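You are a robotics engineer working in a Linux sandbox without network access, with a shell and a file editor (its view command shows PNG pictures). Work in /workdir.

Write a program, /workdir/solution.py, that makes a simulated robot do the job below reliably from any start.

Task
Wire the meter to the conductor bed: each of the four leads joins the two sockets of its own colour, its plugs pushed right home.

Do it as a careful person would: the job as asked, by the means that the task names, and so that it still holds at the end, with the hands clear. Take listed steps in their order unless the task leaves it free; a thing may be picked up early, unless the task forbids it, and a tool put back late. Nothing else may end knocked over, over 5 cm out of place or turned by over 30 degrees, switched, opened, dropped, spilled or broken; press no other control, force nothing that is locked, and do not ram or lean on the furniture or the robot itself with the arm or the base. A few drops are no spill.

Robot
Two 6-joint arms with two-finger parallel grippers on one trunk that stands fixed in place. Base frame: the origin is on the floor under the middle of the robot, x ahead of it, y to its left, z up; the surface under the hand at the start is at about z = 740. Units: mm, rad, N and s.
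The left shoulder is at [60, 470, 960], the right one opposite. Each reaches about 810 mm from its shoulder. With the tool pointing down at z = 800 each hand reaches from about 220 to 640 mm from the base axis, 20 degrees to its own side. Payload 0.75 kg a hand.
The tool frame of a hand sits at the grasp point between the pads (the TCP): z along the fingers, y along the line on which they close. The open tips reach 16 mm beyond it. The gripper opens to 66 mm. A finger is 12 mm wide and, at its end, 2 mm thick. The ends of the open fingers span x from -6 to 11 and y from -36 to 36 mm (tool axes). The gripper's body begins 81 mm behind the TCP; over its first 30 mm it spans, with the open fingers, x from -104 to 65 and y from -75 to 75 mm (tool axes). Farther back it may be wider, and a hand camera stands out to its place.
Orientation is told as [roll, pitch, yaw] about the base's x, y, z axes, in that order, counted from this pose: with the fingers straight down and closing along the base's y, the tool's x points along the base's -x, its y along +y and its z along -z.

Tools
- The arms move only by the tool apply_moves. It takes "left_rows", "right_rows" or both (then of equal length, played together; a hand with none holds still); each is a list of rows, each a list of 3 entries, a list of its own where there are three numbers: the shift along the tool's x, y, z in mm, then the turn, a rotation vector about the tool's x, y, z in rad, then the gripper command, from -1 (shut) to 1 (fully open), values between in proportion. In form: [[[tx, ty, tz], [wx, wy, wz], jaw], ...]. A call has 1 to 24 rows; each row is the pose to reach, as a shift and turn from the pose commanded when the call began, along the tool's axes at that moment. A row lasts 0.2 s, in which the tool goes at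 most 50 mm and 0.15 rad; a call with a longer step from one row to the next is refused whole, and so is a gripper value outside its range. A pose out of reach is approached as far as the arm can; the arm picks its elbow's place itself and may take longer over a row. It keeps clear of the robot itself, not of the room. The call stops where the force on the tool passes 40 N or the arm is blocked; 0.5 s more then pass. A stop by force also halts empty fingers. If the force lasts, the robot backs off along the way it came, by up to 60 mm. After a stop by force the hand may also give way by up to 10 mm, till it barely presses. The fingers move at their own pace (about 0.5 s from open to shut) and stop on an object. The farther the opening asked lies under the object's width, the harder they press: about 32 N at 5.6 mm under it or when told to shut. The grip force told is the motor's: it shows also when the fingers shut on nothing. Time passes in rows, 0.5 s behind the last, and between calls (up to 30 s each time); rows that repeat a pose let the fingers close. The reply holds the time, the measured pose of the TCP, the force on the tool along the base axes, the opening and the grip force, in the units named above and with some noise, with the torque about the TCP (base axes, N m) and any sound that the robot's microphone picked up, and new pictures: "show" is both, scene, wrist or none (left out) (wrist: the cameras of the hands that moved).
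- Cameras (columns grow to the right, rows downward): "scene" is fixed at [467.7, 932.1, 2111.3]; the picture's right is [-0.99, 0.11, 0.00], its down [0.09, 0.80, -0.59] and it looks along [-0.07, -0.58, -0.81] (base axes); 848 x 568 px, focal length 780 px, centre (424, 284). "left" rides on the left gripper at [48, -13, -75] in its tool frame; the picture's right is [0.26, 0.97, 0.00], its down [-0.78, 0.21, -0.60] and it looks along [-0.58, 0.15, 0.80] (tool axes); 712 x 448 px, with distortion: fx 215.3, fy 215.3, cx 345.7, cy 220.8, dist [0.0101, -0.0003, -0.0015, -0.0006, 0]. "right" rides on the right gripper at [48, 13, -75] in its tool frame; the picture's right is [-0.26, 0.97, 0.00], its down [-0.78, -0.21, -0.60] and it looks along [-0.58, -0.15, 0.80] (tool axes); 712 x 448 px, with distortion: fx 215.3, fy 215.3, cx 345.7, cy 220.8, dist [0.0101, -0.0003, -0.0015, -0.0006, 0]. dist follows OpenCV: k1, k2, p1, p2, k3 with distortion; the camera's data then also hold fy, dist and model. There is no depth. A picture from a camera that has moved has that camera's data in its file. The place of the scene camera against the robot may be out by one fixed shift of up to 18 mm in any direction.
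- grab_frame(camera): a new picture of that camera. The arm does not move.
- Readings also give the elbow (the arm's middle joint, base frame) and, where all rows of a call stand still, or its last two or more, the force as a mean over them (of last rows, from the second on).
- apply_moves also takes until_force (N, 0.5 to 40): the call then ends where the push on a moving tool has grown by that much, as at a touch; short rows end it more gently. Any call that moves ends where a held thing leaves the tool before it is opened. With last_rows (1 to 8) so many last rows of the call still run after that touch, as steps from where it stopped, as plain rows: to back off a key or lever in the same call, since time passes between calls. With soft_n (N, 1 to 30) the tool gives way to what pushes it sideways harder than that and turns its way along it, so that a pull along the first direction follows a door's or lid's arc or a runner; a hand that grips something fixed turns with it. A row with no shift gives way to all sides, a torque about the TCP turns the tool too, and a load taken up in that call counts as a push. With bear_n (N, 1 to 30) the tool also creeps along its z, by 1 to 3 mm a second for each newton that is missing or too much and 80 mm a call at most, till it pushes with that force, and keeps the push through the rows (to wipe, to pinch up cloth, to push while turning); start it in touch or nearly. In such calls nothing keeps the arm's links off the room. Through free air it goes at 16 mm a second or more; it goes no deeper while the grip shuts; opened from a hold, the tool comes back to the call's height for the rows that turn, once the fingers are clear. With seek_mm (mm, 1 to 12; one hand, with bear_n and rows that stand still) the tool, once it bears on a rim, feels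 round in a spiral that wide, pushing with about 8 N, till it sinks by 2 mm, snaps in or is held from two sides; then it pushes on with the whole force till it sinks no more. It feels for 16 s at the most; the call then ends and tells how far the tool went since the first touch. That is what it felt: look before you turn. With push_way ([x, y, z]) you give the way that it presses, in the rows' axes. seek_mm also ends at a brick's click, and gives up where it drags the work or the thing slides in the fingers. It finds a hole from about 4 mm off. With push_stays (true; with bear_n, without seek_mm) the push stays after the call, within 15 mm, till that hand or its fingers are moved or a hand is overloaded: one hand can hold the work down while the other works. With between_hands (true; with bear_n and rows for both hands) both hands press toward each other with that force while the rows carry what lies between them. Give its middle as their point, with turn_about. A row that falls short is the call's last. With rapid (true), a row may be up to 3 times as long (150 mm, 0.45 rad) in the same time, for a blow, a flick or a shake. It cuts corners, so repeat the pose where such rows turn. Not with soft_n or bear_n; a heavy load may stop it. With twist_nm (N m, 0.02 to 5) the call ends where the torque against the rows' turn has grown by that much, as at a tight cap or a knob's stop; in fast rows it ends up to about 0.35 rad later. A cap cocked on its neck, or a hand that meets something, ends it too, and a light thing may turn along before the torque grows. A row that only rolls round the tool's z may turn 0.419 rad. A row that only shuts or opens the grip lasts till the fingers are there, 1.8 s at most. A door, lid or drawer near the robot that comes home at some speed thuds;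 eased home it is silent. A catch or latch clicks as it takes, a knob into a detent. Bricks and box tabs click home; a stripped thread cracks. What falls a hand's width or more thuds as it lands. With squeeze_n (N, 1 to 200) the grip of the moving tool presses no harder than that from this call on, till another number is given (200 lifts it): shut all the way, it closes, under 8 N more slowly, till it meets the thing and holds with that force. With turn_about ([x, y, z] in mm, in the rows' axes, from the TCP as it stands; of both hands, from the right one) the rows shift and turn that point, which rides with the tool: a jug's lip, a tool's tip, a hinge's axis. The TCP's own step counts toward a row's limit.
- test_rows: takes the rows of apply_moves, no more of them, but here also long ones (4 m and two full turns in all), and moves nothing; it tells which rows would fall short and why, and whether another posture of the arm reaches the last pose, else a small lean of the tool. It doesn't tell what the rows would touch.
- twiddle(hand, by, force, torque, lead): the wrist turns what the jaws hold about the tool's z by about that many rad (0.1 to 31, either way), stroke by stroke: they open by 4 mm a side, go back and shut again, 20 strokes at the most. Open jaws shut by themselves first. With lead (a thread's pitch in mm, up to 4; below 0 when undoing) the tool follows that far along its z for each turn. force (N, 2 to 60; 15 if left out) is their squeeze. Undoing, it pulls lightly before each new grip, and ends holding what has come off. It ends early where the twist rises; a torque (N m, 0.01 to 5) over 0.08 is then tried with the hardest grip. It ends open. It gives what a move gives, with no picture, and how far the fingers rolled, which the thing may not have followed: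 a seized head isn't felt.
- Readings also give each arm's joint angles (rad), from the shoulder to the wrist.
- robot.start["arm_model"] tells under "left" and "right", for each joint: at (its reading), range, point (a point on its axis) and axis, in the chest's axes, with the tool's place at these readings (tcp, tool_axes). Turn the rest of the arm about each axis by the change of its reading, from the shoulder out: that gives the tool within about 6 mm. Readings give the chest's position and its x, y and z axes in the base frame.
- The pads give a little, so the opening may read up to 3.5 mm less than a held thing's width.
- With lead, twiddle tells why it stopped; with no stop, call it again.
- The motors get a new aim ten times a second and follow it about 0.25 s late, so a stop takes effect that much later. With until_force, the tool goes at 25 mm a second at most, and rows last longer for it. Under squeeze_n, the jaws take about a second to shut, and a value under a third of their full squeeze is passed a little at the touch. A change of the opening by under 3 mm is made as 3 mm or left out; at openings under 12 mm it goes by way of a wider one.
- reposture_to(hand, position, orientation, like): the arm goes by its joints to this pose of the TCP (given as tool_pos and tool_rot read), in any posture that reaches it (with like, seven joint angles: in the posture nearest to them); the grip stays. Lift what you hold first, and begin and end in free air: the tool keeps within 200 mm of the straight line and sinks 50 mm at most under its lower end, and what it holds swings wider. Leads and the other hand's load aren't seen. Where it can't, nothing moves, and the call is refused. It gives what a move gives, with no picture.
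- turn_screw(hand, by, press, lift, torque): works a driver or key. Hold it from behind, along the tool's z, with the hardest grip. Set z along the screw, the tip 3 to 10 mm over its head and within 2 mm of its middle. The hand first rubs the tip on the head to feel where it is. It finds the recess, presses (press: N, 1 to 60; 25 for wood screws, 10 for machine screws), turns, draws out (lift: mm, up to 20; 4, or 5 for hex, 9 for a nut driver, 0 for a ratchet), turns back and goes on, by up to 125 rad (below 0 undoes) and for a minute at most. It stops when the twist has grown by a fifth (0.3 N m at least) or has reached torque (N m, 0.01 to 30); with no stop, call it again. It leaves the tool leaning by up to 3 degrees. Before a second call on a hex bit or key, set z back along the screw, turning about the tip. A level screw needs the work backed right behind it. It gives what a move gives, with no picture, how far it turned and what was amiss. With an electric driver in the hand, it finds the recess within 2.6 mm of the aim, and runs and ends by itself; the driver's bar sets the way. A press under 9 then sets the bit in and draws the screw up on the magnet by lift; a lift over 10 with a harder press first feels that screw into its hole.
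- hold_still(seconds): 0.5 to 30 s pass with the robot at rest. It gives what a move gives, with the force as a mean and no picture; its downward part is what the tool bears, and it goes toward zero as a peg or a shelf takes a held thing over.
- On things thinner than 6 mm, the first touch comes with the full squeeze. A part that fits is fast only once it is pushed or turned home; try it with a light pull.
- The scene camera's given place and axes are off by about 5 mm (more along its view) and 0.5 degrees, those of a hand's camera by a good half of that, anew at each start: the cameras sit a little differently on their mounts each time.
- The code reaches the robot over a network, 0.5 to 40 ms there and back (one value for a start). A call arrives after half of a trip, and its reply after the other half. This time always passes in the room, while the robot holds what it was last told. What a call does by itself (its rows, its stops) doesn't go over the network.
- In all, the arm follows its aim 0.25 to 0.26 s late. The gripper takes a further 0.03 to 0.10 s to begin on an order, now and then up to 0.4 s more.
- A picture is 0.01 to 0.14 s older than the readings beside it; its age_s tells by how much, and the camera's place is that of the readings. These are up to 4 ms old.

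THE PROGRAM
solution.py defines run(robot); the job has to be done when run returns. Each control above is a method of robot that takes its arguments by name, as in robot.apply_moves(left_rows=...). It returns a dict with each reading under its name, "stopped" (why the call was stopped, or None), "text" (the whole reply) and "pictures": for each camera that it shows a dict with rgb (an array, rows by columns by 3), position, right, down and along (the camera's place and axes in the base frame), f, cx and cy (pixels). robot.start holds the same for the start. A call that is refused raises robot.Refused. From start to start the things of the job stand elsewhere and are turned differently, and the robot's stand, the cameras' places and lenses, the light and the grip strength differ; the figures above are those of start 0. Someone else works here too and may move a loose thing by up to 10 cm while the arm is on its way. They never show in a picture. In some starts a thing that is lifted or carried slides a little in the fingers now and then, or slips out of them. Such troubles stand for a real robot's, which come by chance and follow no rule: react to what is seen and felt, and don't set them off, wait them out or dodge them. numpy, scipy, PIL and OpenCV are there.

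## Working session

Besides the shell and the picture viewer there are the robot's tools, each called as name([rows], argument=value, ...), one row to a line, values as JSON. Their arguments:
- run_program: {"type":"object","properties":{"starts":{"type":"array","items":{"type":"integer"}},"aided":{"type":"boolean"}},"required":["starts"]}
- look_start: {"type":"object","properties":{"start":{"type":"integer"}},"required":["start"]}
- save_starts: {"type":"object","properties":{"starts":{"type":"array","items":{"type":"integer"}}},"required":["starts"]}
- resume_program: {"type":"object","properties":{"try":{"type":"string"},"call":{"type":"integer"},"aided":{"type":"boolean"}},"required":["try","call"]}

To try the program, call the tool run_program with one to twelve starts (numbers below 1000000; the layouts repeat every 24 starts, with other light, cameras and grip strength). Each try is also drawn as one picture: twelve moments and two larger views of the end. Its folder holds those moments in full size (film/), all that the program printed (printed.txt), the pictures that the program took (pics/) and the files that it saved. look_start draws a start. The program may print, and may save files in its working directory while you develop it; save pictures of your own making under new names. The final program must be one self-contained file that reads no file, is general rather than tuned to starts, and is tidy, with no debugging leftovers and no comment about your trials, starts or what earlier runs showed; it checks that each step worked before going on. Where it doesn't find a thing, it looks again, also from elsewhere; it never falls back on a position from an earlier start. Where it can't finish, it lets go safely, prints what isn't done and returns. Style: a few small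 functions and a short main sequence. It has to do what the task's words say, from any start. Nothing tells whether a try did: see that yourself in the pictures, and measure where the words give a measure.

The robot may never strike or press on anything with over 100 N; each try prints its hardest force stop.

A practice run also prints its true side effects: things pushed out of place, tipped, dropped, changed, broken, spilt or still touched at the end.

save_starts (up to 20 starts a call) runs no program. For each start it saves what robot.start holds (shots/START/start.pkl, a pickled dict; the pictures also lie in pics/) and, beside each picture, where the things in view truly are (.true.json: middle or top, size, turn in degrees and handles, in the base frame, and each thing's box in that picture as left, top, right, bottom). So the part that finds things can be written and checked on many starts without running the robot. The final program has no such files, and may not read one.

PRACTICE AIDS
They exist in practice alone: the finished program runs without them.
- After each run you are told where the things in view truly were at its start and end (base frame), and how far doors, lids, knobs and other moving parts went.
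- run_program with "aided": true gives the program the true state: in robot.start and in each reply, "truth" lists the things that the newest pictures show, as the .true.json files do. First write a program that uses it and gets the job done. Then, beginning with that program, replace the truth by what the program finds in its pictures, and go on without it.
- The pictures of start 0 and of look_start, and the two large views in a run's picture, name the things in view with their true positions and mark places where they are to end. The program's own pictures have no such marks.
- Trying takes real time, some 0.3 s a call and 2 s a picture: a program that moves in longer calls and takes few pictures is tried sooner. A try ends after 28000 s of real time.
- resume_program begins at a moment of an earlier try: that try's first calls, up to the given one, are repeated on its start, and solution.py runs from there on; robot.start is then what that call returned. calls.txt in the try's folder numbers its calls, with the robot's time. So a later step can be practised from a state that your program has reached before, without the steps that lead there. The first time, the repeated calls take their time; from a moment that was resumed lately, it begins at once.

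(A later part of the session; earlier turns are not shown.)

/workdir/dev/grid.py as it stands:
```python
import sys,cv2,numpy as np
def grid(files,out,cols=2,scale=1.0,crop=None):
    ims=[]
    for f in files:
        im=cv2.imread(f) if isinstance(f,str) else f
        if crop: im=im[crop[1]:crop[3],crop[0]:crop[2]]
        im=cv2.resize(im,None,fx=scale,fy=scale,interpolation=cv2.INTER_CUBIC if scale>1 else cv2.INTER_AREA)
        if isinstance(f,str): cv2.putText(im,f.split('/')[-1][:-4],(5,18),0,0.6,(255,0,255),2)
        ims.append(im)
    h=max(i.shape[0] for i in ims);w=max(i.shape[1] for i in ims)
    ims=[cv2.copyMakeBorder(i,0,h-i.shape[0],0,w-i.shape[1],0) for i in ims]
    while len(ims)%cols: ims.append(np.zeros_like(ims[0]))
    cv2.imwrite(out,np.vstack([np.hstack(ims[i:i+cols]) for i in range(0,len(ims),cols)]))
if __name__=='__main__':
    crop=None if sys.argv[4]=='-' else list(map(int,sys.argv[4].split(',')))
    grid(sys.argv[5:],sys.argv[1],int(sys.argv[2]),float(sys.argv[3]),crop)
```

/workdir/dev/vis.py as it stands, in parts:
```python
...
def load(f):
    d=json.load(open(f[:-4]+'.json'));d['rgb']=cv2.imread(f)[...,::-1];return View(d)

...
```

```bash
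cd /workdir && cat dev/e2.py | head -120; for r in 010 011; do echo == $r; ls runs/${r}_start0; head -c 7000 runs/${r}_start0/log.txt; done
```

```text
def tp(a): return [t for t in truth(a,'red') if t[0][0]>420]
def run(robot):
    arms=setup(robot);a,b=arms
    b.jaw=0;b.go([320,-340,960],hand_axes(0));a.jaw=0
    v=look(a,[400,170,900],hand_axes(0,np.radians(40)))
    ring=find_ring(v,'red',lattice([490,520,550],np.arange(0,150,2),np.arange(765,806,2)),heading(0));log('ring',*ring)
    v=look(a,[280,150,900],hand_axes(0))
    plugs=[p for p in lying_plugs(v,'red',lattice(np.arange(195,540,2),np.arange(-450,450,2),[746.5])) if p.quality[0]>.7];log(plugs)
    plug=max(plugs,key=lambda p:p.at[0]);plug=plug._replace(at=v.eye+(plug.at-v.eye)*(746.5-v.eye[2])/(plug.at[2]-v.eye[2]))
    held=pick(a,plug);v=view_of(a);roll=np.radians(-10)
    ring=ring._replace(at=ring.at*[1,1,0]+[0,0,783])
    for gap in(60,30):
        look(a,*aim_at(a,v,held,ring,gap,roll),step=22 if gap>50 else 6)
        v,held,new=measure(a,'red',ring,f'gap{gap}')
        if new.quality[0]>.6: ring=new
    R=a.R.copy()
    for off in[(0,0),(0,3),(0,-3),(3,0),(-3,0),(0,5),(0,-5),(5,0),(-5,0),(0,8),(0,-8),(8,0)]:
        log('== off',off);off=np.array([0,*off])
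        def goal(gap): return ring.at+off-gap*ring.way-R@v.R.T@(held.at+PIN*held.way-v.p)
        a.go(goal(24),R,step=6);look(a,goal(12),R,step=4)
        v,held,new=measure(a,'red',ring,'gap12')
        if new.quality[0]>.6: ring=new._replace(way=ring.way)
        for gap in(1,-4,-8,-12):
            if gap==1: a.go(goal(gap),R,step=3,hold=2,show='wrist');log('   goal-p',goal(gap)-a.p)
            else: push(a,ring.way*(last-gap))
            last=gap;state(a,f'{gap} {tp(a)}')
        a.settle();a.go(goal(24),R,step=4)
    log(a.reply['text'])
    pickle.dump(HIST,open('hist.pkl','wb'))
def push(a,d):
    p,R,_=a.pose(a.aim);n=int(np.ceil(np.linalg.norm(d)/3))
    aims=[a.solve(p+d*k/n,R,a.aim)[0] for k in range(1,n+1)]
    a.send(aims+aims[-1:]*2,show='wrist')
== 010
calls.txt
film
film.png
log.txt
pics
printed.txt
solution.py
v00_hover.png
v01_hover.png
v02_held.png
v03_gap60.png
v04_gap30.png
v05_gap12.png
v06_gap4.png
v07_push-2.png
v08_push-8.png
v09_push-14.png
v10_push-20.png
v11_push-26.png
v12_push-32.png
v13_push-40.png
v14_relax.png
v15_open.png
v16_end.png
left [-0.12  0.22  0.03] 0.9375
right [-0.63 -0.39  4.41] 0.75
ring red [514.86  81.2  793.21] [ 1.    0.02 -0.01] [1. 1.]
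[Thing(colour='red', at=array([225.49,  59.31, 744.16]), way=array([ 0.16, -0.99, -0.02]), quality=array([1., 1.])), Thing(colour='red', at=array([279.83,  67.99, 742.66]), way=array([ 0.17, -0.99, -0.01]), quality=array([1.  , 0.99]))]
hover 45 red [278.05  69.12 745.48] [ 0.16 -0.99 -0.01] [1.   0.99]
hover 14 red [278.49  70.41 746.2 ] [ 0.16 -0.99 -0.  ] [0.96 1.  ]
    down [ 1.32 -3.11  1.42] p [276.3  88.6 758.9] F [-3.7, 5.9, 8.7] T [0.19, 0.24, -0.2] w 28.1 None []
    shut p [276.   87.5 758.6] F [-2.3, 3.8, 4.9] T [0.18, 0.13, -0.13] w 11.4 None []
held [13.68  1.14 -1.17  0.02  0.  ] [1.   0.81]
gap60 held [12.98  0.18 -1.05 -0.   -0.01] [0.88 0.83] ring [513.29  77.8  786.32] [ 1.    0.03 -0.02] [1.  0.6] -0.02 tip-ring [-57.73  -0.6    0.64] way [ 1.    0.01 -0.  ] [([222.0, 69.0, 746.0], 90), ([432.0, 76.0, 787.0], 90)]
gap30 held [14.01  0.39 -1.53 -0.02 -0.02] [0.93 0.83] ring [515.62  77.56 786.32] [ 1.   -0.   -0.03] [1.   0.66] -0.01 tip-ring [-32.07  -0.55   1.24] way [ 1.   -0.    0.01] [([222.0, 69.0, 746.0], 90), ([459.0, 76.0, 788.0], 89)]
gap12 held [13.63  0.02 -0.72  0.   -0.01] [0.92 0.79] ring [515.45  76.65 787.82] [1.   0.02 0.  ] [0.93 0.57] -0.0 tip-ring [-12.24   1.22  -0.53] way [ 1.   -0.02 -0.05] [([222.0, 69.0, 746.0], 90), ([479.0, 77.0, 789.0], 87)]
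gap4 held [13.66  0.21 -0.73  0.   -0.01] [0.88 0.76] ring [517.72  76.37 786.26] [1.   0.05 0.  ] [0.81 0.57] 0.08 tip-ring [-5.43 -1.29  3.93] way [1.   0.02 0.01] [([221.0, 69.0, 746.0], 90), ([488.0, 73.0, 790.0], 91)]
    -2 p [485.6  78.8 796.1] F [-8.6, 8.5, 2.2] T [-0.25, -0.12, -0.05] w 11.4 None []
push-2 held [15.55 -1.73  8.81 -0.49 -0.11] [0.58 0.7 ] ring [518.03  76.45 786.15] [ 1.    0.02 -0.06] [0.82 0.49] 0.01 tip-ring [-4.27  0.59 22.6 ] way [0.88 0.01 0.49] [([221.0, 69.0, 746.0], 90), ([495.0, 76.0, 785.0], 90)]
    -8 p [491.2  78.8 797.6] F [-10.3, 8.6, 2.6] T [-0.19, -0.22, -0.08] w 11.4 None []
push-8 held [15.55 -0.88  5.51 -0.35 -0.08] [0.77 0.82] ring [523.8   75.98 784.19] [0.97 0.16 0.17] [0.61 0.33] 1.03 tip-ring [-1.44  1.85 18.93] way [0.94 0.03 0.36] [([221.0, 69.0, 746.0], 90), ([501.0, 76.0, 786.0], 91)]
    -14 p [493.5  77.3 793.9] F [-10.6, 10.2, 1.4] T [-0.1, -0.14, -0.13] w 11.4 None []
push-14 held [13.57  0.14 -0.78  0.01 -0.01] [0.92 0.73] ring [525.95  77.22 782.01] [0.99 0.16 0.02] [0.79 0.47] 0.35 tip-ring [ 1.07 -0.47 -0.27] way [ 1.    0.04 -0.01] [([221.0, 69.0, 746.0], 90), ([504.0, 74.0, 782.0], 90)]
    -20 p [496.5  77.  793.7] F [-14.1, 11.6, 3.0] T [-0.14, -0.23, -0.07] w 11.4 None []
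push-20 held [15.28 -0.57  7.76 -0.39 -0.05] [0.76 0.78] ring [533.91  78.11 777.47] [0.97 0.22 0.04] [0.61 0.48] 0.66 tip-ring [-7.73 -0.47 24.1 ] way [0.93 0.06 0.38] [([221.0, 69.0, 746.0], 90), ([506.0, 74.0, 782.0], 90)]
    -26 p [501.9  77.  793.8] F [-17.7, 14.1, 5.8] T [-0.09, -0.25, 0.0] w 11.4 None []
push-26 held [15.29 -0.68  5.08 -0.34 -0.07] [0.81 0.82] ring [544.9   78.7  772.77] [0.94 0.18 0.29] [0.5  0.35] 1.23 tip-ring [-11.74  -2.29  25.13] way [0.94 0.03 0.33] [([221.0, 69.0, 746.0], 90), ([511.0, 74.0, 782.0], 90)]
    -32 p [502.7  76.5 793.5] F [-23.9, 18.1, 8.4] T [-0.05, -0.25, 0.03] w 11.4 None []
push-32 held [15.38 -0.61  5.24 -0.35 -0.05] [0.8  0.82] ring [524.74  76.44 783.16] [0.99 0.14 0.03] [0.55 0.34] 0.24 tip-ring [ 9.15  0.06 14.61] way [0.94 0.05 0.34] [([221.0, 69.0, 746.0], 90), ([512.0, 74.0, 782.0], 90)]
    -40 p [503.2  76.  792.5] F [3.2, -3.8, 4.0] T [0.13, 0.04, 0.01] w 11.4 stopped in row 4 (left hand): the force on the tool passed its limit at 40 N (the readings are from after the stop); the commanded pose is now the measured one []
push-40 held [14.61 -0.92  6.64 -0.41 -0.05] [0.77 0.82] ring [525.71  75.83 782.89] [ 0.99 -0.03  0.16] [0.53 0.35] 0.5 tip-ring [ 6.88  0.37 16.18] way [0.93 0.06 0.38] [([221.0, 69.0, 746.0], 90), ([512.0, 74.0, 781.0], 92)]
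    relax p [487.3  75.8 787.3] F [5.2, -4.7, -3.8] T [-0.28, -0.11, -0.03] w 11.4 None []
relax held [13.46 -0.1   0.1  -0.05 -0.01] [0.96 0.72] ring [517.21  75.93 786.02] [ 1.    0.02 -0.01] [0.94 0.57] 0.03 tip-ring [ 2.82 -0.12 -9.26] way [1.   0.05 0.02] [([221.0, 69.0, 746.0], 90), ([497.0, 73.0, 776.0], 93)]
    open p [487.4  76.  787.5] F [5.0, -5.0, -3.6] T [-0.27, -0.08, -0.01] w 24.4 None []
open held [29.45 -1.49  3.14 -0.52  0.01] [0.19 0.25] ring [516.81  76.   786.31] [ 1.    0.03 -0.01] [1.   0.94] 0.01 tip-ring [12.64  3.36 14.37] way [0.87 0.13 0.47] [([220.0, 68.0, 746.0], 90), ([488.0, 50.0, 747.0], 88)]
[([220.0, 68.0, 746.0], 90), ([488.0, 50.0, 747.0], 88)]
== 011
calls.txt
film
film.png
hist.pkl
log.txt
pics
printed.txt
solution.py
v00_hover.png
v01_hover.png
v02_held.png
v03_gap60.png
v04_gap30.png
v05_gap12.png
v06_gap12.png
v07_gap12.png
v08_gap12.png
v09_gap12.png
v10_gap12.png
v11_gap12.png
v12_gap12.png
v13_gap12.png
v14_gap12.png
v15_gap12.png
v16_gap12.png
left [-0.12  0.22  0.03] 0.9375
right [-0.63 -0.39  4.41] 0.75
ring red [525.1   77.31 786.17] [ 1.    0.01 -0.02] [1. 1.]
[Thing(colour='red', at=array([225.62,  59.  , 744.11]), way=array([ 0.16, -0.99, -0.01]), quality=array([1., 1.])), Thing(colour='red', at=array([279.93,  67.76, 742.72]), way=array([ 0.17, -0.99, -0.01]), quality=array([1., 1.]))]
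hover 45 red [277.85  69.14 745.57] [ 0.16 -0.99 -0.01] [1.   0.99]
hover 14 red [278.63  70.25 746.07] [ 0.16 -0.99  0.  ] [0.96 1.  ]
    down [ 0.88 -2.75  1.71] p [276.   88.8 759. ] F [-4.4, 6.5, 8.2] T [0.19, 0.3, -0.24] w 28.1 None []
    shut p [273.4  86.5 758.8] F [-4.9, 5.6, 6.1] T [0.12, 0.2, -0.03] w 11.4 None []
held [14.71  1.26 -0.4  -0.01  0.01] [0.9  0.82]
gap60 held [14.09  0.2  -0.2  -0.03 -0.01] [0.92 0.83] ring [522.01  77.73 782.76] [ 1.    0.01 -0.03] [1.   0.76] 0.03 tip-ring [-55.73  -3.8    2.18] way [ 1.  0. -0.] [([222.0, 70.0, 746.0], 90), ([442.0, 73.0, 785.0], 90)]
gap30 held [14.92  0.45 -0.12 -0.02 -0.  ] [0.96 0.82] ring [521.39  77.44 783.73] [ 1.    0.02 -0.02] [1.   0.61] -0.0 tip-ring [-29.53   1.25   0.17] way [ 1.   -0.   -0.04] [([222.0, 69.0, 746.0], 90), ([468.0, 77.0, 785.0], 88)]
== off (0, 0)
gap12 held [14.25  0.31 -0.29 -0.01 -0.  ] [0.96 0.74] ring [521.6   76.78 783.66] [ 1.    0.03 -0.  ] [0.91 0.62] 0.03 tip-ring [-13.48  -0.21   0.86] way [ 1.   -0.   -0.05] [([222.0, 69.0, 746.0], 90), ([484.0, 75.0, 786.0], 88)]
   goal-p [-0.24  0.09  0.43]
    1 [([497.0, 75.0, 785.0], 88)] p [487.6  78.4 796.2] F [-9.2, 8.1, 1.9] T [-0.14, -0.22, -0.12] w 11.4 None []
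    -4 [([501.0, 76.0, 786.0], 88)] p [491.7  79.1 797. ] F [-9.2, 9.1, 3.2] T [-0.14, -0.25, -0.09] w 11.4 None []
    -8 [([503.0, 75.0, 783.0], 88)] p [494.   78.3 794.4] F [-10.4, 9.5, 1.5] T [-0.15, -0.15, -0.05] w 11.4 None []
    -12 [([506.0, 75.0, 783.0], 88)] p [496.4  78.3 794.2] F [-14.8, 12.3, 3.4] T [-0.1, -0.25, 0.01] w 11.4 None []
== off (0, 3)
gap12 held [15.87 -0.67  2.55 -0.18 -0.05] [0.72 0.71] ring [522.41  76.63 783.44] [ 1.    0.03 -0.03] [0.86 0.54] 0.06 tip-ring [-12.55  -2.23  11.28] way [ 0.99 -0.02  0.13] [([221.0, 69.0, 746.0], 90), ([486.0, 74.0, 788.0], 89)]
   goal-p [ 0.46  0.37 -1.39]
    1 [([497.0, 76.0, 781.0], 89)] p [487.2  79.2 792.5] F [-7.5, 7.6, 2.3] T [-0.06, -0.1, -0.1] w 11.4 None []
    -4 [([501.0, 77.0, 780.0], 88)] p [491.6  79.5 791.2] F [-8.0, 7.9, 1.5] T [-0.13, -0.22, -0.09] w 11.4 None []
    -8 [([501.0, 75.0, 779.0], 88)] p [491.8  78.  790. ] F [-13.5, 10.6, 3.4] T [-0.17, -0.26, -0.08] w 11.4 None []
    -12 [([501.0, 72.0, 777.0], 88)] p [491.9  75.1 788.3] F [-16.5, 11.4, 3.7] T [-0.14, -0.2, -0.04] w 11.4 None []
== off (0, -3)
gap12 held [14.46  0.4  -0.43 -0.04 -0.01] [0.93 0.79] ring [522.06  77.   783.09] [ 1.    0.02 -0.02] [1.   0.69] 0.06 tip-ring [-13.24  -0.89  -8.78] way [ 1.   -0.01 -0.02] [([220.0, 68.0, 746.0], 90), ([485.0, 75.0, 775.0], 88)]
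   goal-p [ 0.54  0.13 -1.09]
    1 [([497.0, 76.0, 782.0], 89)] p [487.   78.7 793.5] F [-10.2, 7.8, 2.1] T [-0.13, -0.21, -0.07] w 11.4 None []
    -4 [([502.0, 75.0, 783.0], 89)] p [492.6  77.9 793.9] F [-10.3, 9.3, 1.6] T [-0.13, -0.24, -0.1] w 11.4 None []
    -8 [([504.0, 75.0, 783.0], 88)] p [495.   78.3 793.9] F [-10.6, 9.5, 3.1] T [-0.15, -0.26, -0.04] w 11.4 None []
    -12 [([505.0, 75.0, 783.0], 88)] p [495.4  77.8 793.5] F [-16.2, 12.6, 7.3] T [-0.07, -0.31, 0.03] w 11.4 None []
== off (3, 0)
gap12 held [14.61  0.45 -0.22 -0.02 -0.  ] [0.96 0.7 ] ring [523.14  76.9  783.14] [ 1.    0.06 -0.  ] [0.85 0.46] 0.05 tip-ring [-11.79   2.34   2.22] way [ 1.    0.   -0.03] [([220.0, 68.0, 746.0], 90), ([487.0, 78.0, 787.0], 89)]
   goal-p [-0.44  0.72 -2.62]
    1 [([498.0, 78.0, 787.0], 89)] p [489.   80.7 798.5] F [-9.9, 8.8, 1.2] T [-0.13, -0.22, -0.05] w 11.4 None []
    -4 [([501.0, 77.0, 786.0], 88)] p [491.7  79.9 797.5] F [-11.7, 10.3, 3.8] T [-0.15, -0.25, -0.04] w 11.4 None []
    -8 [([502.0, 75.0, 784.0], 88)] p [492.4  77.9 795.6] F [-12.6, 9.8, 0.8] T [-0.17, -0.15, -0.02] w 11.4 None []
    -12 [([505.0, 76.0, 783.0], 88)] p [496.2  78.4 794.1] F [-13.7, 11.1, 2.3] T [-0.1, -0.19, -0.03] w 11.4 None []
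== off (-3, 0)
gap12 held [14.53  0.2  -0.15 -0.03 -0.01] [0.92 0.71] ring [521.75  76.48 783.59] [ 1.    0.02 -0.02] [0.9  0.74] 0.03 tip-ring [-11.04  -4.99   1.23] way [ 1.   -0.01 -0.03] [([220.0, 68.0, 746.0], 90), ([487.0, 71.0, 786.0], 89)]
   goal-p [-0.04 -0.01 -1.72]
    1 [([497.0, 73.0, 786.0], 88)] p [487.3  75.4 797.8] F [-8.5, 9.1, 1.9] T [-0.28, -0.15, -0.01] w 11.4 None []
    -4 [([501.0, 72.0, 785.0], 89)] p [491.6  75.2 796.7] F [-9.5, 8.9, 2.0] T [-0.14, -0.21, -0.06] w 11.4 None []
    -8 [([501.0, 70.0, 784.0], 88)] p [492.   73.2 795.1] F [-13.4, 10.4, 2.5] T [-0.12, -0.23, -0.09] w 11.4 None []
    -12 [([501.0, 68.0, 782.0], 88)] p [492.   70.9 793.7] F [-14.5, 11.9, 2.6] T [-0.11, -0.24, -0.02] w 11.4 None []
== off (0, 5)
gap12 held [14.35 -0.02  0.03 -0.03 -0.01] [0.83 0.69] ring [520.17  76.5  784.8 ] [ 1.   -0.03 -0.05] [0.79 0.59] -0.05 tip-ring [-10.69   0.55   6.23] way [ 1.   -0.01 -0.03] [([219.0, 68.0, 746.0], 90), ([486.0, 76.0, 792.0], 89)]
   goal-p [-0.19 -0.68 -0.75]
    1 [([496.0, 77.0, 792.0], 89)] p [486.1  79.3 802.7] F [-9.5, 8.4, 1.6] T [-0.15, -0.22, -0.07] w 11.4 None []
    -4 [([500.0, 76.0, 791.0], 89)] p [490.6  79.3 802.1] F [-8.9, 7.9, 2.0] T [-0.14, -0.22, -0.08] w 11.4 None []
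    -8 [([501.0, 75.0, 791.0], 88)] p [491.8  77.8 801.7] F [-12.5, 10.7, 2.0] T [-0.1, -0.21, -0.04] w 11.4 None []
    -12 [([501.0, 72.0, 788.0], 88)] p [491.9  74.9 799.3] F [-13.6, 10.2, 2.7] T [-0.1, -0.19, -0.03] w 11.4 None []
== off (0, -5)
gap12 held [14.6   0.27 -0.09 -0.04 -0.01] [0.92 0.83] ring [521.75  76.93 783.66] [ 1.    0.01 -0.02] [1.   0.68] 0.02 tip-ring [-12.77  -0.6   -3.33] way [ 1.   -0.   -0.01] [([219.0, 67.0, 746.0], 90), ([485.0, 75.0, 781.0], 89)]
   goal-p [-1.1   0.42 -0.75]
    1 [([498.0, 75.0, 780.0], 89)] p [488.3  78.3 791.4] F [-7.0, 7.0, 3.4] T [-0.12, 0.0, 0.03] w 11.4 None []
    -4 [([501.0, 75.0, 781.0], 88)] p [491.8  77.4 791.7] F [-12.6, 10.6, 5.0] T [-0.1, -0.3, -0.05] w 11.4 None []
    -8 [([501.0, 74.0, 780.0], 89)] p [492.1  76.7 791.1] F [-17.2, 13.8, 7.2] T [-0.05, -0.25, 0.1] w 11.4 None []
    -12 [([501.0, 71.0, 777.0], 92)] p [491.9  73.9 787.5] F [-14.5, 10.1, 5.2] T [0.19, 0.05, 0.01] w 11.4 None []
== off (5, 0)
gap12 held [14.42  0.23  0.71 -0.07  0.02] [0.96 0.81] ring [523.37  76.9  783.11] [ 1.    0.05 -0.02] [0.83 0.4 ] 0.06 tip-ring [-15.47   4.62   3.7 ] way [1.   0.03 0.  ] [([218.0, 67.0, 746.0], 90), ([484.0, 80.0, 787.0], 93)]
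   goal-p [-0.74  0.06 -2.11]
    1 [([499.0, 80.0, 785.0], 95)] p [490.   82.6 795.8] F [-9.3, 8.1, 2.3] T [-0.13, -0.2, -0.06] w 11.4 None []
    -4 [([501.0, 77.0, 784.0], 95)] p [491.7  80.4 794.1] F [-12.4, 9.6, 3.1] T [-0.16, -0.28, -0.09] w 11.4 None []
    -8 [([502.0, 76.0, 782.0], 94)] p [492.3  78.3 792.4] F [-7.5, 4.1, 2.1] T [0.28, 0.19, -0.01] w
```

```bash
cd /workdir && grep -n "HIST" dev/*.py | head; ls runs/012_start0 runs/00[1-7]*/ | head -80; cat > dev/t12.py <<'E'
exec(open('dev/main.py').read())
import pickle,types
H=pickle.load(open('runs/011_start0/hist.pkl','rb'));print(len(H),type(H[0]),H[0] if not isinstance(H[0],dict) else H[0].keys())
E
python3 dev/t12.py | cut -c1-1500
```

```text
dev/arm.py:12:HIST=[]
dev/arm.py:63:            HIST.append((self.side,self.aim.copy(),self.q.copy(),self.pose(self.q)[2],self.reply[self.side+'_force'],self.reply[self.side+'_ft_torque']))
dev/e2.py:29:    pickle.dump(HIST,open('hist.pkl','wb'))
dev/e3.py:29:    pickle.dump(HIST,open('hist.pkl','wb'))
runs/002_start1/:
pics

runs/004_start0/:
calls.txt
film
film.png
log.pkl
pics
printed.txt
solution.py

runs/005_start0/:
calls.txt
film
film.png
log.pkl
pics
printed.txt
solution.py

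runs/006_start0/:
calls.txt
film
film.png
log.pkl
pics
printed.txt
solution.py

runs/006_start3/:
calls.txt
film
film.png
log.pkl
pics
printed.txt
solution.py

runs/007_start3/:
calls.txt
film
film.png
pics
printed.txt
solution.py

runs/012_start0:
calls.txt
film
film.png
hist.pkl
log.txt
pics
printed.txt
solution.py
v00_hover.png
v01_hover.png
v02_held.png
v03_gap60.png
v04_gap30.png
v05_gap12.png
v06_gap12.png
v07_gap12.png
v08_gap12.png
v09_gap12.png
v10_gap12.png
v11_gap12.png
v12_gap12.png
v13_gap12.png
v14_gap12.png
v15_gap12.png
v16_gap12.png
106 <class 'tuple'> ('right', array([ 0.46, -0.2 ,  2.1 , -0.  ,  1.21,  0.46]), array([ 0.47, -0.18,  2.11, -0.  ,  1.2 ,  0.47]), array([[-129.3 ,   -0.18, -273.07,  -84.19, -178.2 ,    0.01],
       [ 257.3 ,   -0.09, -138.06,  165.97,  -90.39,   -0.07],
       [   0.  , -287.96, -282.83,   -0.67,   -2.19,   -0.  ],
       [   0.  ,   -0.45,   -0.45,    0.83,   -0.45,    0.01],
       [   0.  ,    0.89,    0.89,    0.42,    0.89,    0.  ],
       [   1.  ,    0.  ,   -0.  ,   -0.35,   -0.  ,   -1.  ]]), [7.8, 3.3, 2.3], [-0.19, 0.19, 0.01])
```

```bash
cd /workdir && cat > dev/t12.py <<'E'
import numpy as np,pickle
np.set_printoptions(precision=2,suppress=True,linewidth=200)
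H=pickle.load(open('runs/011_start0/hist.pkl','rb'))
E=[];T=[]
for s,aim,q,J,F,M in H:
    if s!='left':continue
    tau=-J.T@np.r_[np.array(F)/1000,np.array(M)]
    E.append((aim-q)*1000);T.append(tau)
E=np.array(E);T=np.array(T)
for j in range(6):
    A=np.c_[E[:,j],np.ones(len(E))];c=np.linalg.lstsq(A,T[:,j],rcond=None)[0];print(j,c*[1000,1],np.std(A@c-T[:,j]),E[:,j].min(),E[:,j].max())
for e,t in list(zip(E,T))[18:70]: print(e,t)
E
python3 dev/t12.py
```

```text
0 [65.93  0.01] 0.385699661724088 -28.407577758942427 8.65235004722864
1 [35.03  0.22] 0.9471871742132404 -54.57298760425788 -5.235095649418042
2 [281.81  -0.48] 1.5732360875239182 -26.624801507069364 15.797352096481365
3 [ 6.02 -0.1 ] 0.17997209001111544 -20.192178191968335 23.644643994124912
4 [-46.69  -1.09] 1.843548803096066 -14.8590830865436 13.795584933935846
5 [-2.19  0.01] 0.06033127805010128 -22.43548403258977 17.258421766897847
[ -3.98 -19.74  -7.32   6.26   6.45  -7.18] [ 0.06 -0.39 -2.99 -0.04 -1.74  0.07]
[ -3.3  -14.94 -10.04   4.29   4.48  -2.89] [ 0.21 -0.35 -2.77  0.02 -1.72  0.09]
[ -1.82 -17.43 -11.97  -1.05   7.75  -1.16] [ 0.19 -0.78 -3.07  0.02 -1.75  0.08]
[ -8.22 -16.73 -15.74  -1.8    4.39  -3.08] [-0.8  -0.62 -4.35 -0.26 -2.62  0.06]
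[-16.37 -20.07 -13.16  -3.15  -2.1   -6.12] [-1.64 -0.99 -5.19 -0.52 -3.16  0.03]
[ -0.02 -34.41   1.63  -3.44  -1.41   2.31] [ 0.02 -0.33 -0.37 -0.14 -0.19 -0.1 ]
[  5.5  -51.72   6.3  -10.84  -5.42  16.24] [-0.25 -1.1   3.16 -0.03  2.17 -0.06]
[  5.75 -17.15   4.94  -6.98   5.23   8.92] [-0.18  2.25  1.44  0.16  0.22  0.08]
[ -5.25 -14.88  -9.53   2.45   4.02  -6.41] [ 0.92 -0.16 -3.07 -0.02 -1.86 -0.02]
[ -3.47 -15.   -11.12   6.16   5.11  -7.4 ] [-0.73 -0.67 -3.4  -0.22 -1.96  0.06]
[ -2.73 -20.01  -0.78   1.97  -2.19  -5.29] [-0.12 -1.11 -3.86 -0.07 -2.21  0.09]
[ -3.9  -15.52  -8.93   1.23   0.93  -4.47] [-0.06 -0.26 -3.44 -0.08 -2.16  0.03]
[ -8.96 -11.65 -15.97   1.27  -2.39 -14.35] [-0.84  1.15 -4.13 -0.23 -3.05 -0.  ]
[ -0.39 -33.82   0.42   1.59  -0.86  -4.32] [-0.23  1.96  3.19  0.03  1.57 -0.09]
[  3.75 -48.31   2.28  -1.52  -2.74  -0.59] [-0.35 -0.83  3.31 -0.03  2.23 -0.07]
[ -4.24 -51.74   7.33   1.4    3.69  -6.31] [-0.07 -1.87  2.06  0.21  1.98  0.1 ]
[ -2.05 -15.29  -6.09   5.74   5.77  -6.61] [ 0.14 -0.81 -3.41 -0.01 -1.9   0.09]
[ -1.87 -15.93  -2.78  -0.63  -2.51   3.46] [-0.13 -1.2  -3.81 -0.12 -2.13  0.04]
[ -5.38 -17.76  -7.03  -0.8   -1.82  -2.51] [-0.16 -0.04 -3.68 -0.11 -2.37  0.03]
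[-11.53 -19.74  -8.53  -2.2   -3.07  -1.7 ] [-0.73 -1.92 -4.81 -0.37 -2.66 -0.01]
[-11.7  -21.82  -9.11   0.3   -2.92  -5.99] [-0.56 -1.36 -4.88 -0.26 -2.91  0.03]
[ -0.26 -33.64  -0.34   0.64   0.    -1.67] [ 0.16 -0.07  1.12 -0.06  0.81 -0.1 ]
[  5.53 -52.89  14.16  -6.32 -13.01  10.99] [-0.15 -1.41  2.97  0.02  2.16 -0.04]
[  1.4  -15.56 -13.59   4.08  11.7   -3.48] [ 0.85 -1.07 -3.51 -0.1  -1.91 -0.06]
[ -3.64 -16.37  -8.51   0.49   8.44  -1.19] [ 0.55 -0.27 -3.32  0.09 -2.03  0.08]
[ -1.39 -16.51  -4.76  -0.98  -2.69  -2.25] [ 0.52 -0.61 -3.24 -0.12 -1.91 -0.05]
[ -4.2  -17.79 -10.85   8.2    6.76  -6.61] [ 0.03 -0.71 -3.43 -0.07 -2.05  0.05]
[-10.17 -20.03  -9.75   3.3    0.32  -7.19] [-0.92 -1.07 -4.51 -0.28 -2.7   0.08]
[-17.43 -20.28 -12.61   1.65  -1.64 -10.18] [-0.67 -1.33 -5.07 -0.28 -3.06  0.02]
[ -0.81 -33.9   -0.01   0.38  -0.1   -1.05] [-0.26 -1.08 -1.19 -0.21 -0.49 -0.04]
[  2.43 -54.57  13.22  -4.26 -11.09   6.16] [-0.05 -1.12  3.35  0.    2.36 -0.1 ]
[ -5.24 -51.8   10.08   5.9    4.75  -1.9 ] [-0.23 -1.25  3.    0.19  2.47  0.08]
[ -0.65 -11.44 -14.42   3.25   6.09   0.26] [ 0.31 -0.84 -3.65 -0.14 -2.08 -0.01]
[ -0.25 -15.68 -10.52   0.02   5.26  -2.13] [-0.21 -0.81 -3.46 -0.12 -1.98  0.05]
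[ -1.57 -17.69  -9.47  -0.11   4.39  -2.44] [-0.16 -0.46 -3.04 -0.07 -1.82  0.07]
[ -6.74 -16.98 -10.66  -1.11   0.43  -5.4 ] [-0.33 -1.21 -4.56 -0.18 -2.71  0.04]
[-15.18 -20.82 -10.27  -0.53  -1.94  -8.2 ] [-1.   -0.92 -4.47 -0.34 -2.74  0.03]
[ -2.24 -33.39  -1.22   5.81   1.26 -16.61] [0.18 0.66 2.44 0.16 1.36 0.03]
[ -0.75 -50.31   4.03   8.68  -2.05 -11.01] [ 0.23 -1.2   2.96  0.07  2.05 -0.08]
[ -3.8  -11.43 -10.6   -0.02 -10.23  -5.27] [ 0.13  0.07 -2.77 -0.13 -1.99 -0.02]
[ -0.64 -16.58 -12.17   0.62  13.8   -3.58] [-0.02 -0.62 -3.46 -0.07 -1.95  0.06]
[ -0.68 -20.62  -0.55  -0.52  -0.96   1.27] [ 0.28  0.39 -2.17 -0.13 -1.54 -0.07]
[ -5.02 -19.96  -0.48   2.25  -7.75  -6.9 ] [-0.42  0.44 -3.6  -0.1  -2.45  0.06]
[ -9.96 -16.7   -6.99   0.1  -10.75 -15.2 ] [-0.71  0.71 -4.79 -0.3  -3.43 -0.07]
[-18.29 -21.85  -8.57  -0.02  -9.64  -9.08] [-1.37 -0.13 -4.31 -0.39 -3.06  0.04]
[ -0.41 -33.84   0.47   0.12  -0.47  -0.43] [ 0.45 -1.72 -2.91 -0.11 -1.44 -0.04]
[  6.79 -54.52  15.62  -6.87 -11.64   8.86] [ 0.22 -1.11  3.05  0.08  2.1  -0.08]
[ -4.51 -47.74   4.32   4.64  -0.47  -6.7 ] [-0.34 -0.86  3.3   0.15  2.18  0.04]
[ -5.38 -14.81  -7.73   2.72   0.12  -6.75] [ 0.17 -0.56 -2.95 -0.   -1.67  0.07]
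[ -0.53 -16.61  -3.03  -1.47  -2.65  -0.71] [-0.18 -0.46 -3.18 -0.1  -1.9   0.05]
[ -7.09 -19.32  -7.38  -3.72   0.95   1.15] [-0.78 -0.47 -3.92 -0.21 -2.36  0.08]
[-13.63 -20.34 -10.4   -4.13   1.44   0.05] [-1.18 -0.49 -2.41 -0.27 -1.69  0.06]
```

```bash
cd /workdir && ls runs/013_start0/pics | grep png | sed -n 1,70p | tr '\n' ' '; cat runs/013_start0/pics/029_right.json; python3 - <<'E'
import json
d=json.load(open('/workdir/shots/0/pics/000_scene.true.json'))
print(json.dumps(d)[:1500])
E
```

```text
000_left.png 000_right.png 000_scene.png 002_left.png 004_left.png 005_left.png 007_left.png 008_left.png 009_left.png 011_left.png 015_right.png 016_right.png 018_right.png 022_left.png 023_left.png 026_right.png 028_right.png 029_right.png 031_right.png 032_right.png 037_right.png 040_right.png 041_right.png 049_right.png 050_right.png 058_right.png 059_right.png 067_right.png 068_right.png 075_right.png 076_right.png 084_right.png 085_right.png 092_right.png 093_right.png 1000_right.png 1001_right.png 1002_right.png 1006_right.png 1008_right.png 1009_right.png 100_right.png 1015_right.png 1016_right.png 1023_right.png 1024_right.png 102_right.png 1030_right.png 1031_right.png 1037_right.png 1038_right.png 1044_right.png 1045_right.png 1051_right.png 1052_right.png 1058_right.png 1059_right.png 1074_right.png 1075_right.png 1076_right.png 1078_right.png 1082_right.png 1084_right.png 1092_right.png 1093_right.png 1094_right.png 1095_right.png 1099_right.png 1101_right.png 1102_right.png {"position": [391.9, -61.8, 877.8], "right": [0.2237, 0.97, 0.0955], "down": [0.4993, -0.1981, 0.8435], "along": [0.8371, -0.141, -0.5286], "f": 215.3, "cx": 345.7, "cy": 220.8, "fy": 215.3, "dist": [0.0101, -0.0003, -0.0015, -0.0006, 0], "model": "radial", "age_s": 0.043}{"time_s":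 0.0, "things": [{"name": "blue meter lead", "centre": [406.0, 169.0, 743.0], "corners": [[387.0, 45.0, 746.0], [441.0, 48.0, 746.0], [414.0, 277.0, 742.0], [377.0, 265.0, 742.0]], "top_z": 746.0, "box": [393, 323, 441, 430]}, {"name": "blue banana plug", "centre": [389.0, 11.0, 746.0], "size": [13.0, 13.0, 48.0], "yaw": 97.0, "tilt": 90, "foot_top_z": [740.0, 753.0], "box": [413, 300, 421, 324]}, {"name": "blue banana plug", "centre": [443.0, 14.0, 746.0], "size": [13.0, 13.0, 48.0], "yaw": 143.0, "tilt": 90, "foot_top_z": [740.0, 753.0], "box": [387, 304, 395, 328]}, {"name": "red meter lead", "centre": [227.0, 230.0, 743.0], "corners": [[218.0, 104.0, 746.0], [271.0, 111.0, 746.0], [234.0, 333.0, 742.0], [195.0, 331.0, 742.0]], "top_z": 746.0, "box": [479, 340, 540, 449]}, {"name": "red banana plug", "centre": [222.0, 70.0, 746.0], "size": [13.0, 13.0, 48.0], "yaw": 69.0, "tilt": 90, "foot_top_z": [740.0, 753.0], "box": [496, 316, 506, 340]}, {"name": "red banana plug", "centre": [276.0, 78.0, 746.0], "size": [13.0, 13.0, 48.0], "yaw": 88.0, "tilt": 90, "foot_top_z": [740.0, 753.0], "box": [471, 322, 481, 346]}, {"name": "black meter lead", "centre": [337.0, -324.0, 744.0], "corners": [[286.0, -419.0, 742.0], [432.0, -242.0, 746.0], [392.0, -210.0, 747.0], [261.0, -394.0, 742.0]], "top_z": 747.0, "box": [386, 161, 442, 225]}, {"name": "black banana plug", "centre": [412.0, -182.0, 746.0], "size": [13.0, 13.0, 48.0], "yaw": 54.0, "tilt": 89, "foot_top_z": [740.0, 
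```

```bash
cd /workdir && ls runs/013_start0/pics | grep png | sort -n | awk -F_ '$1>170 && $1<330' | tr '\n' ' '; P=runs/013_start0/pics; python3 dev/grid.py view/a.png 3 2.6 270,140,440,310 $P/040_right.png $P/041_right.png $P/050_right.png $P/1000_right.png $P/1001_right.png $P/1009_right.png
```

```text
175_right.png 176_right.png 183_right.png 184_right.png 198_right.png 199_right.png 202_left.png 203_left.png 208_left.png 210_left.png 211_left.png 218_left.png 219_left.png 225_left.png 226_left.png 233_left.png 234_left.png 240_left.png 241_left.png 248_left.png 249_left.png 255_left.png 257_left.png 263_left.png 264_left.png 276_left.png 277_left.png 278_left.png 280_right.png 281_right.png 286_right.png 291_right.png 292_right.png 293_right.png 295_right.png 299_right.png 304_right.png 305_right.png 306_right.png 307_right.png 312_right.png 314_right.png 315_right.png 321_right.png 322_right.png 329_right.png 
```

View /workdir/view/a.png

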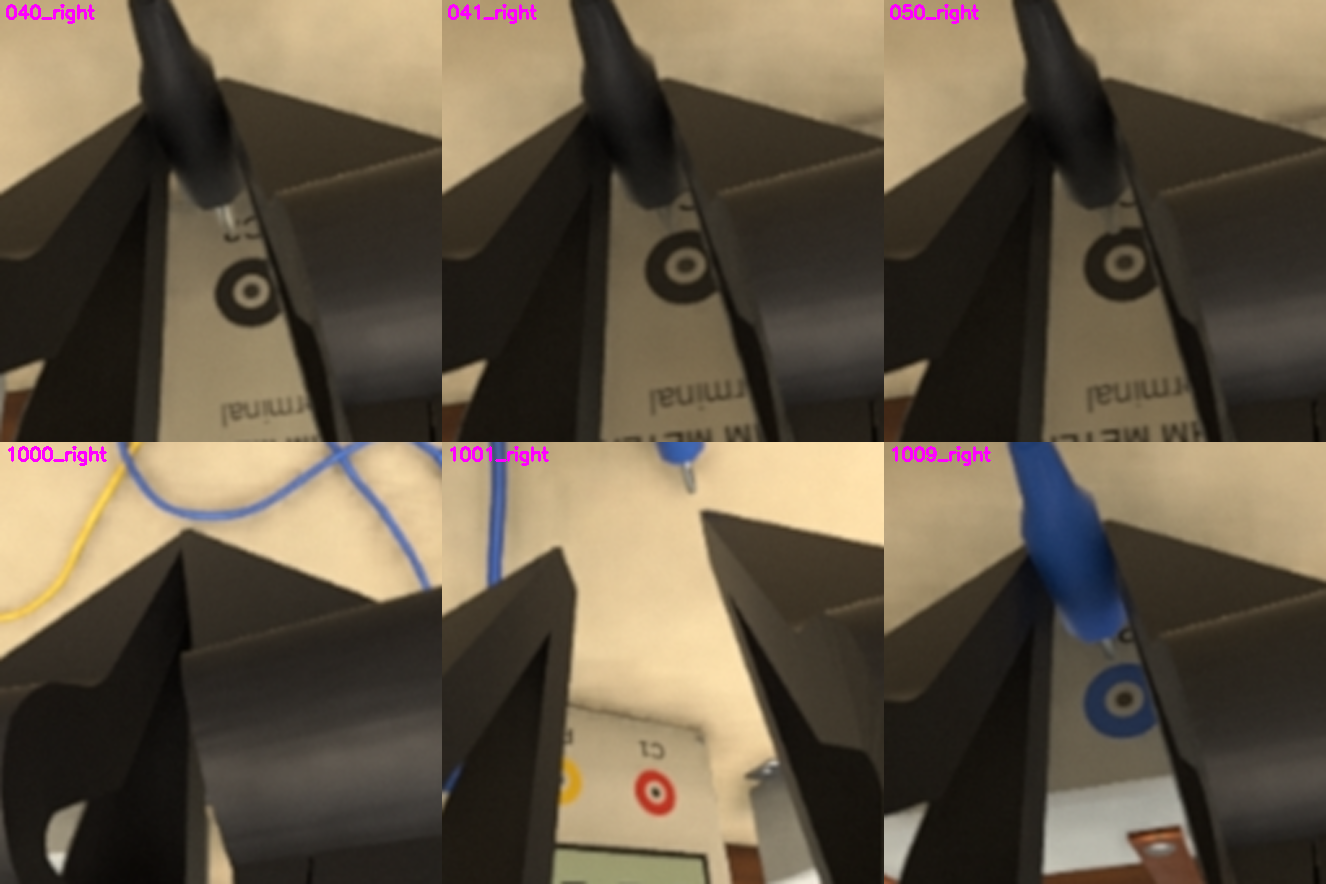

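```bash
cd /workdir && cat > dev/t13.py <<'E'
import re,numpy as np,sys
np.set_printoptions(precision=2,suppress=True,linewidth=200)
rows=[];job=None
def flush():
    global rows
    if rows:
        r=np.array(rows);print(job,len(r),'hole implied',r[:,:3].mean(0),'sd',r[:,:3].std(0),'tilt',r[:,3].mean().round(1),'held',r[:,4:].mean(0))
    rows=[]
for l in open(sys.argv[1]):
    if 'JOB' in l: flush();job=l.split('[')[0]
    if 'sight 20' in l:
        try:
            held=np.array(re.search(r'held \[(.*?)\]',l)[1].split(),float)
            d=np.array(re.search(r'tip-ring \[(.*?)\]',l)[1].split(),float)
            c,t=eval(l[l.rindex('(['):])
        except Exception as e: continue
        tip=np.array(c)+[24,0,24*np.sin(np.radians(t-90))]
        rows.append(np.r_[tip-d,t,held[:5]])
flush()
E
python3 dev/t13.py runs/013_start0/log.txt; grep -E "down|shut" runs/013_start0/log.txt | head -50 | paste - -
```

```text
50 JOB right black  8 hole implied [520.68 -75.11 786.87] sd [0.5  0.18 0.37] tilt 90.8 held [14.47  0.23 -1.16 -0.07 -0.  ]
173 JOB right black  8 hole implied [519.6  -74.76 786.16] sd [0.4  0.27 0.24] tilt 87.6 held [14.54 -0.07 -2.25 -0.03  0.  ]
292 JOB left blue  8 hole implied [522.19 -24.31 784.36] sd [0.57 0.32 0.32] tilt 89.9 held [14.5   0.01 -2.93 -0.02 -0.01]
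469 JOB right blue  8 hole implied [ 521.62 -229.18  784.73] sd [0.91 0.41 0.5 ] tilt 89.1 held [14.38  0.02 -1.87  0.03 -0.01]
582 JOB right blue  8 hole implied [ 521.25 -229.65  784.93] sd [0.57 0.42 0.29] tilt 88.0 held [16.04  0.01 -1.3  -0.01  0.  ]
697 JOB right blue  8 hole implied [ 521.5  -229.48  785.11] sd [0.47 0.17 0.46] tilt 89.1 held [16.01 -0.02 -1.85 -0.03 -0.01]
814 JOB right blue  8 hole implied [ 522.05 -229.38  785.31] sd [0.39 0.39 0.42] tilt 90.8 held [15.94  0.03 -2.68 -0.02 -0.02]
929 JOB right blue  8 hole implied [ 521.93 -229.33  785.01] sd [0.43 0.31 0.26] tilt 89.8 held [16.48 -0.1  -2.04 -0.01 -0.01]
1045 JOB right blue  8 hole implied [ 522.06 -229.55  785.45] sd [0.2  0.34 0.35] tilt 90.6 held [15.65  0.01 -1.92 -0.07 -0.02]
1187 JOB right blue  8 hole implied [ 521.69 -229.5   785.98] sd [0.65 0.3  0.53] tilt 90.0 held [14.85 -0.1  -2.56 -0.07 -0.01]
1304 JOB right blue  8 hole implied [ 521.06 -229.44  785.31] sd [0.38 0.39 0.45] tilt 88.8 held [14.71 -0.14 -2.4  -0.04 -0.01]
1445 JOB right blue  8 hole implied [ 521.73 -229.47  784.7 ] sd [0.46 0.29 0.3 ] tilt 88.6 held [14.   -0.11 -1.36 -0.02 -0.01]
1560 JOB right blue  8 hole implied [ 521.22 -229.48  785.14] sd [0.62 0.3  0.34] tilt 88.4 held [13.37 -0.19 -2.54 -0.03 -0.01]
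1710 JOB right blue  8 hole implied [ 520.6  -229.3   784.79] sd [0.57 0.27 0.41] tilt 87.6 held [14.33 -0.17 -2.33  0.   -0.  ]
1850 JOB right blue  8 hole implied [ 520.53 -228.7   785.13] sd [0.29 0.25 0.27] tilt 88.6 held [14.69 -0.24 -2.4  -0.01 -0.01]
1966 JOB right blue  8 hole implied [ 520.57 -229.2   785.43] sd [0.65 0.3  0.22] tilt 89.5 held [15.41 -0.16 -2.08 -0.03 -0.01]
2081 JOB right blue  3 hole implied [ 521.01 -229.21  785.2 ] sd [0.36 0.13 0.08] tilt 90.0 held [14.76 -0.06 -2.48 -0.03 -0.01]
2144 JOB right blue  5 hole implied [ 521.91 -228.92  785.41] sd [0.6  0.27 0.2 ] tilt 91.6 held [15.63 -0.06 -2.88 -0.03 -0.02]
66   down [0.7  0.02 2.55] [-5.7, -5.3, 20.7]	67   shut [ 4.4  -2.88  2.45] 11.4
184   down [ 0.78 -0.25  3.17] [-1.5, -1.6, 11.8]	185   shut [0.98 1.55 3.17] 11.4
308   down [-0.16 -0.15  2.39] [-2.1, 3.2, 11.3]	310   shut [-0.86 -0.75  1.09] 12.0
429   down [2.75 0.64 3.06] [-5.0, -10.2, 4.0]	430   shut [2.75 0.84 3.06] 11.4
432   lay down [330.  -30.  746.4]	453   down [ 2.48 -0.32  2.08] [0.4, 3.5, 12.4]
454   shut [2.58 1.28 1.78] 11.4	457   lay down [330.  -30.  746.4]
477   down [ 1.22 -0.1   2.22] [-1.1, -0.1, 9.4]	478   shut [1.22 1.1  2.02] 11.7
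591   down [ 0.06 -0.37  0.37] [0.6, 0.8, 10.9]	592   shut [-4.04  3.33  0.67] 12.2
707   down [-0.26 -0.03  1.55] [-0.1, 0.0, 13.1]	708   shut [-4.36  3.57  1.45] 11.4
822   down [ 1.05 -1.89  1.88] [-2.3, -3.5, 13.4]	824   shut [-4.45  2.81  1.68] 11.4
938   down [ 0.14 -1.69  2.21] [-0.3, -1.0, 11.1]	940   shut [-3.36  1.21  2.51] 11.4
1054   down [ 0.06 -0.22  2.14] [-4.9, -8.0, 14.7]	1055   shut [-4.84  4.48  2.04] 11.4
1171   down [2.06 0.1  2.44] [0.4, 0.2, 11.3]	1172   shut [-1.64  3.4   2.54] 11.4
1175   lay down [320.  -30.  746.4]	1197   down [1.01 0.51 2.26] [-0.1, -0.3, 11.0]
1198   shut [-2.69  3.81  2.06] 11.4	1313   down [0.89 0.53 2.3 ] [2.3, 1.4, 11.1]
1314   shut [-2.91  3.93  2.3 ] 11.4	1429   down [ 1.67 -0.33  2.23] [-2.0, -2.8, 14.7]
1430   shut [-1.93  3.57  2.53] 11.4	1433   lay down [320.  -30.  746.4]
1455   down [1.29 1.11 2.24] [0.6, 0.0, 13.7]	1456   shut [-2.31  4.01  2.14] 11.7
1569   down [1.96 1.4  2.11] [0.2, 1.4, 13.1]	1571   shut [-2.04  5.3   2.01] 11.4
1686   down [ 0.62 -0.21  2.11] [0.6, 2.2, 11.2]	1688   shut [-2.28  2.39  2.41] 11.4
1718   down [1.89 0.54 1.72] [1.4, 3.1, 11.0]	1720   shut [-1.91  3.84  1.72] 11.4
1834   down [ 3.09 -0.38  3.9 ] [-13.9, -10.2, 13.6]	1835   shut [3.69 0.72 1.6 ] 11.4
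1838   lay down [330.  -30.  746.4]	1859   down [ 1.55 -0.57  2.33] [1.2, -0.7, 12.5]
1860   shut [-3.15  3.53  2.23] 11.4	1974   down [ 0.64 -0.85  2.05] [-0.6, -0.6, 14.2]
1976   shut [-3.56  2.95  2.25] 11.4	2089   down [ 1.18 -0.98  1.92] [0.7, -0.8, 13.5]
```

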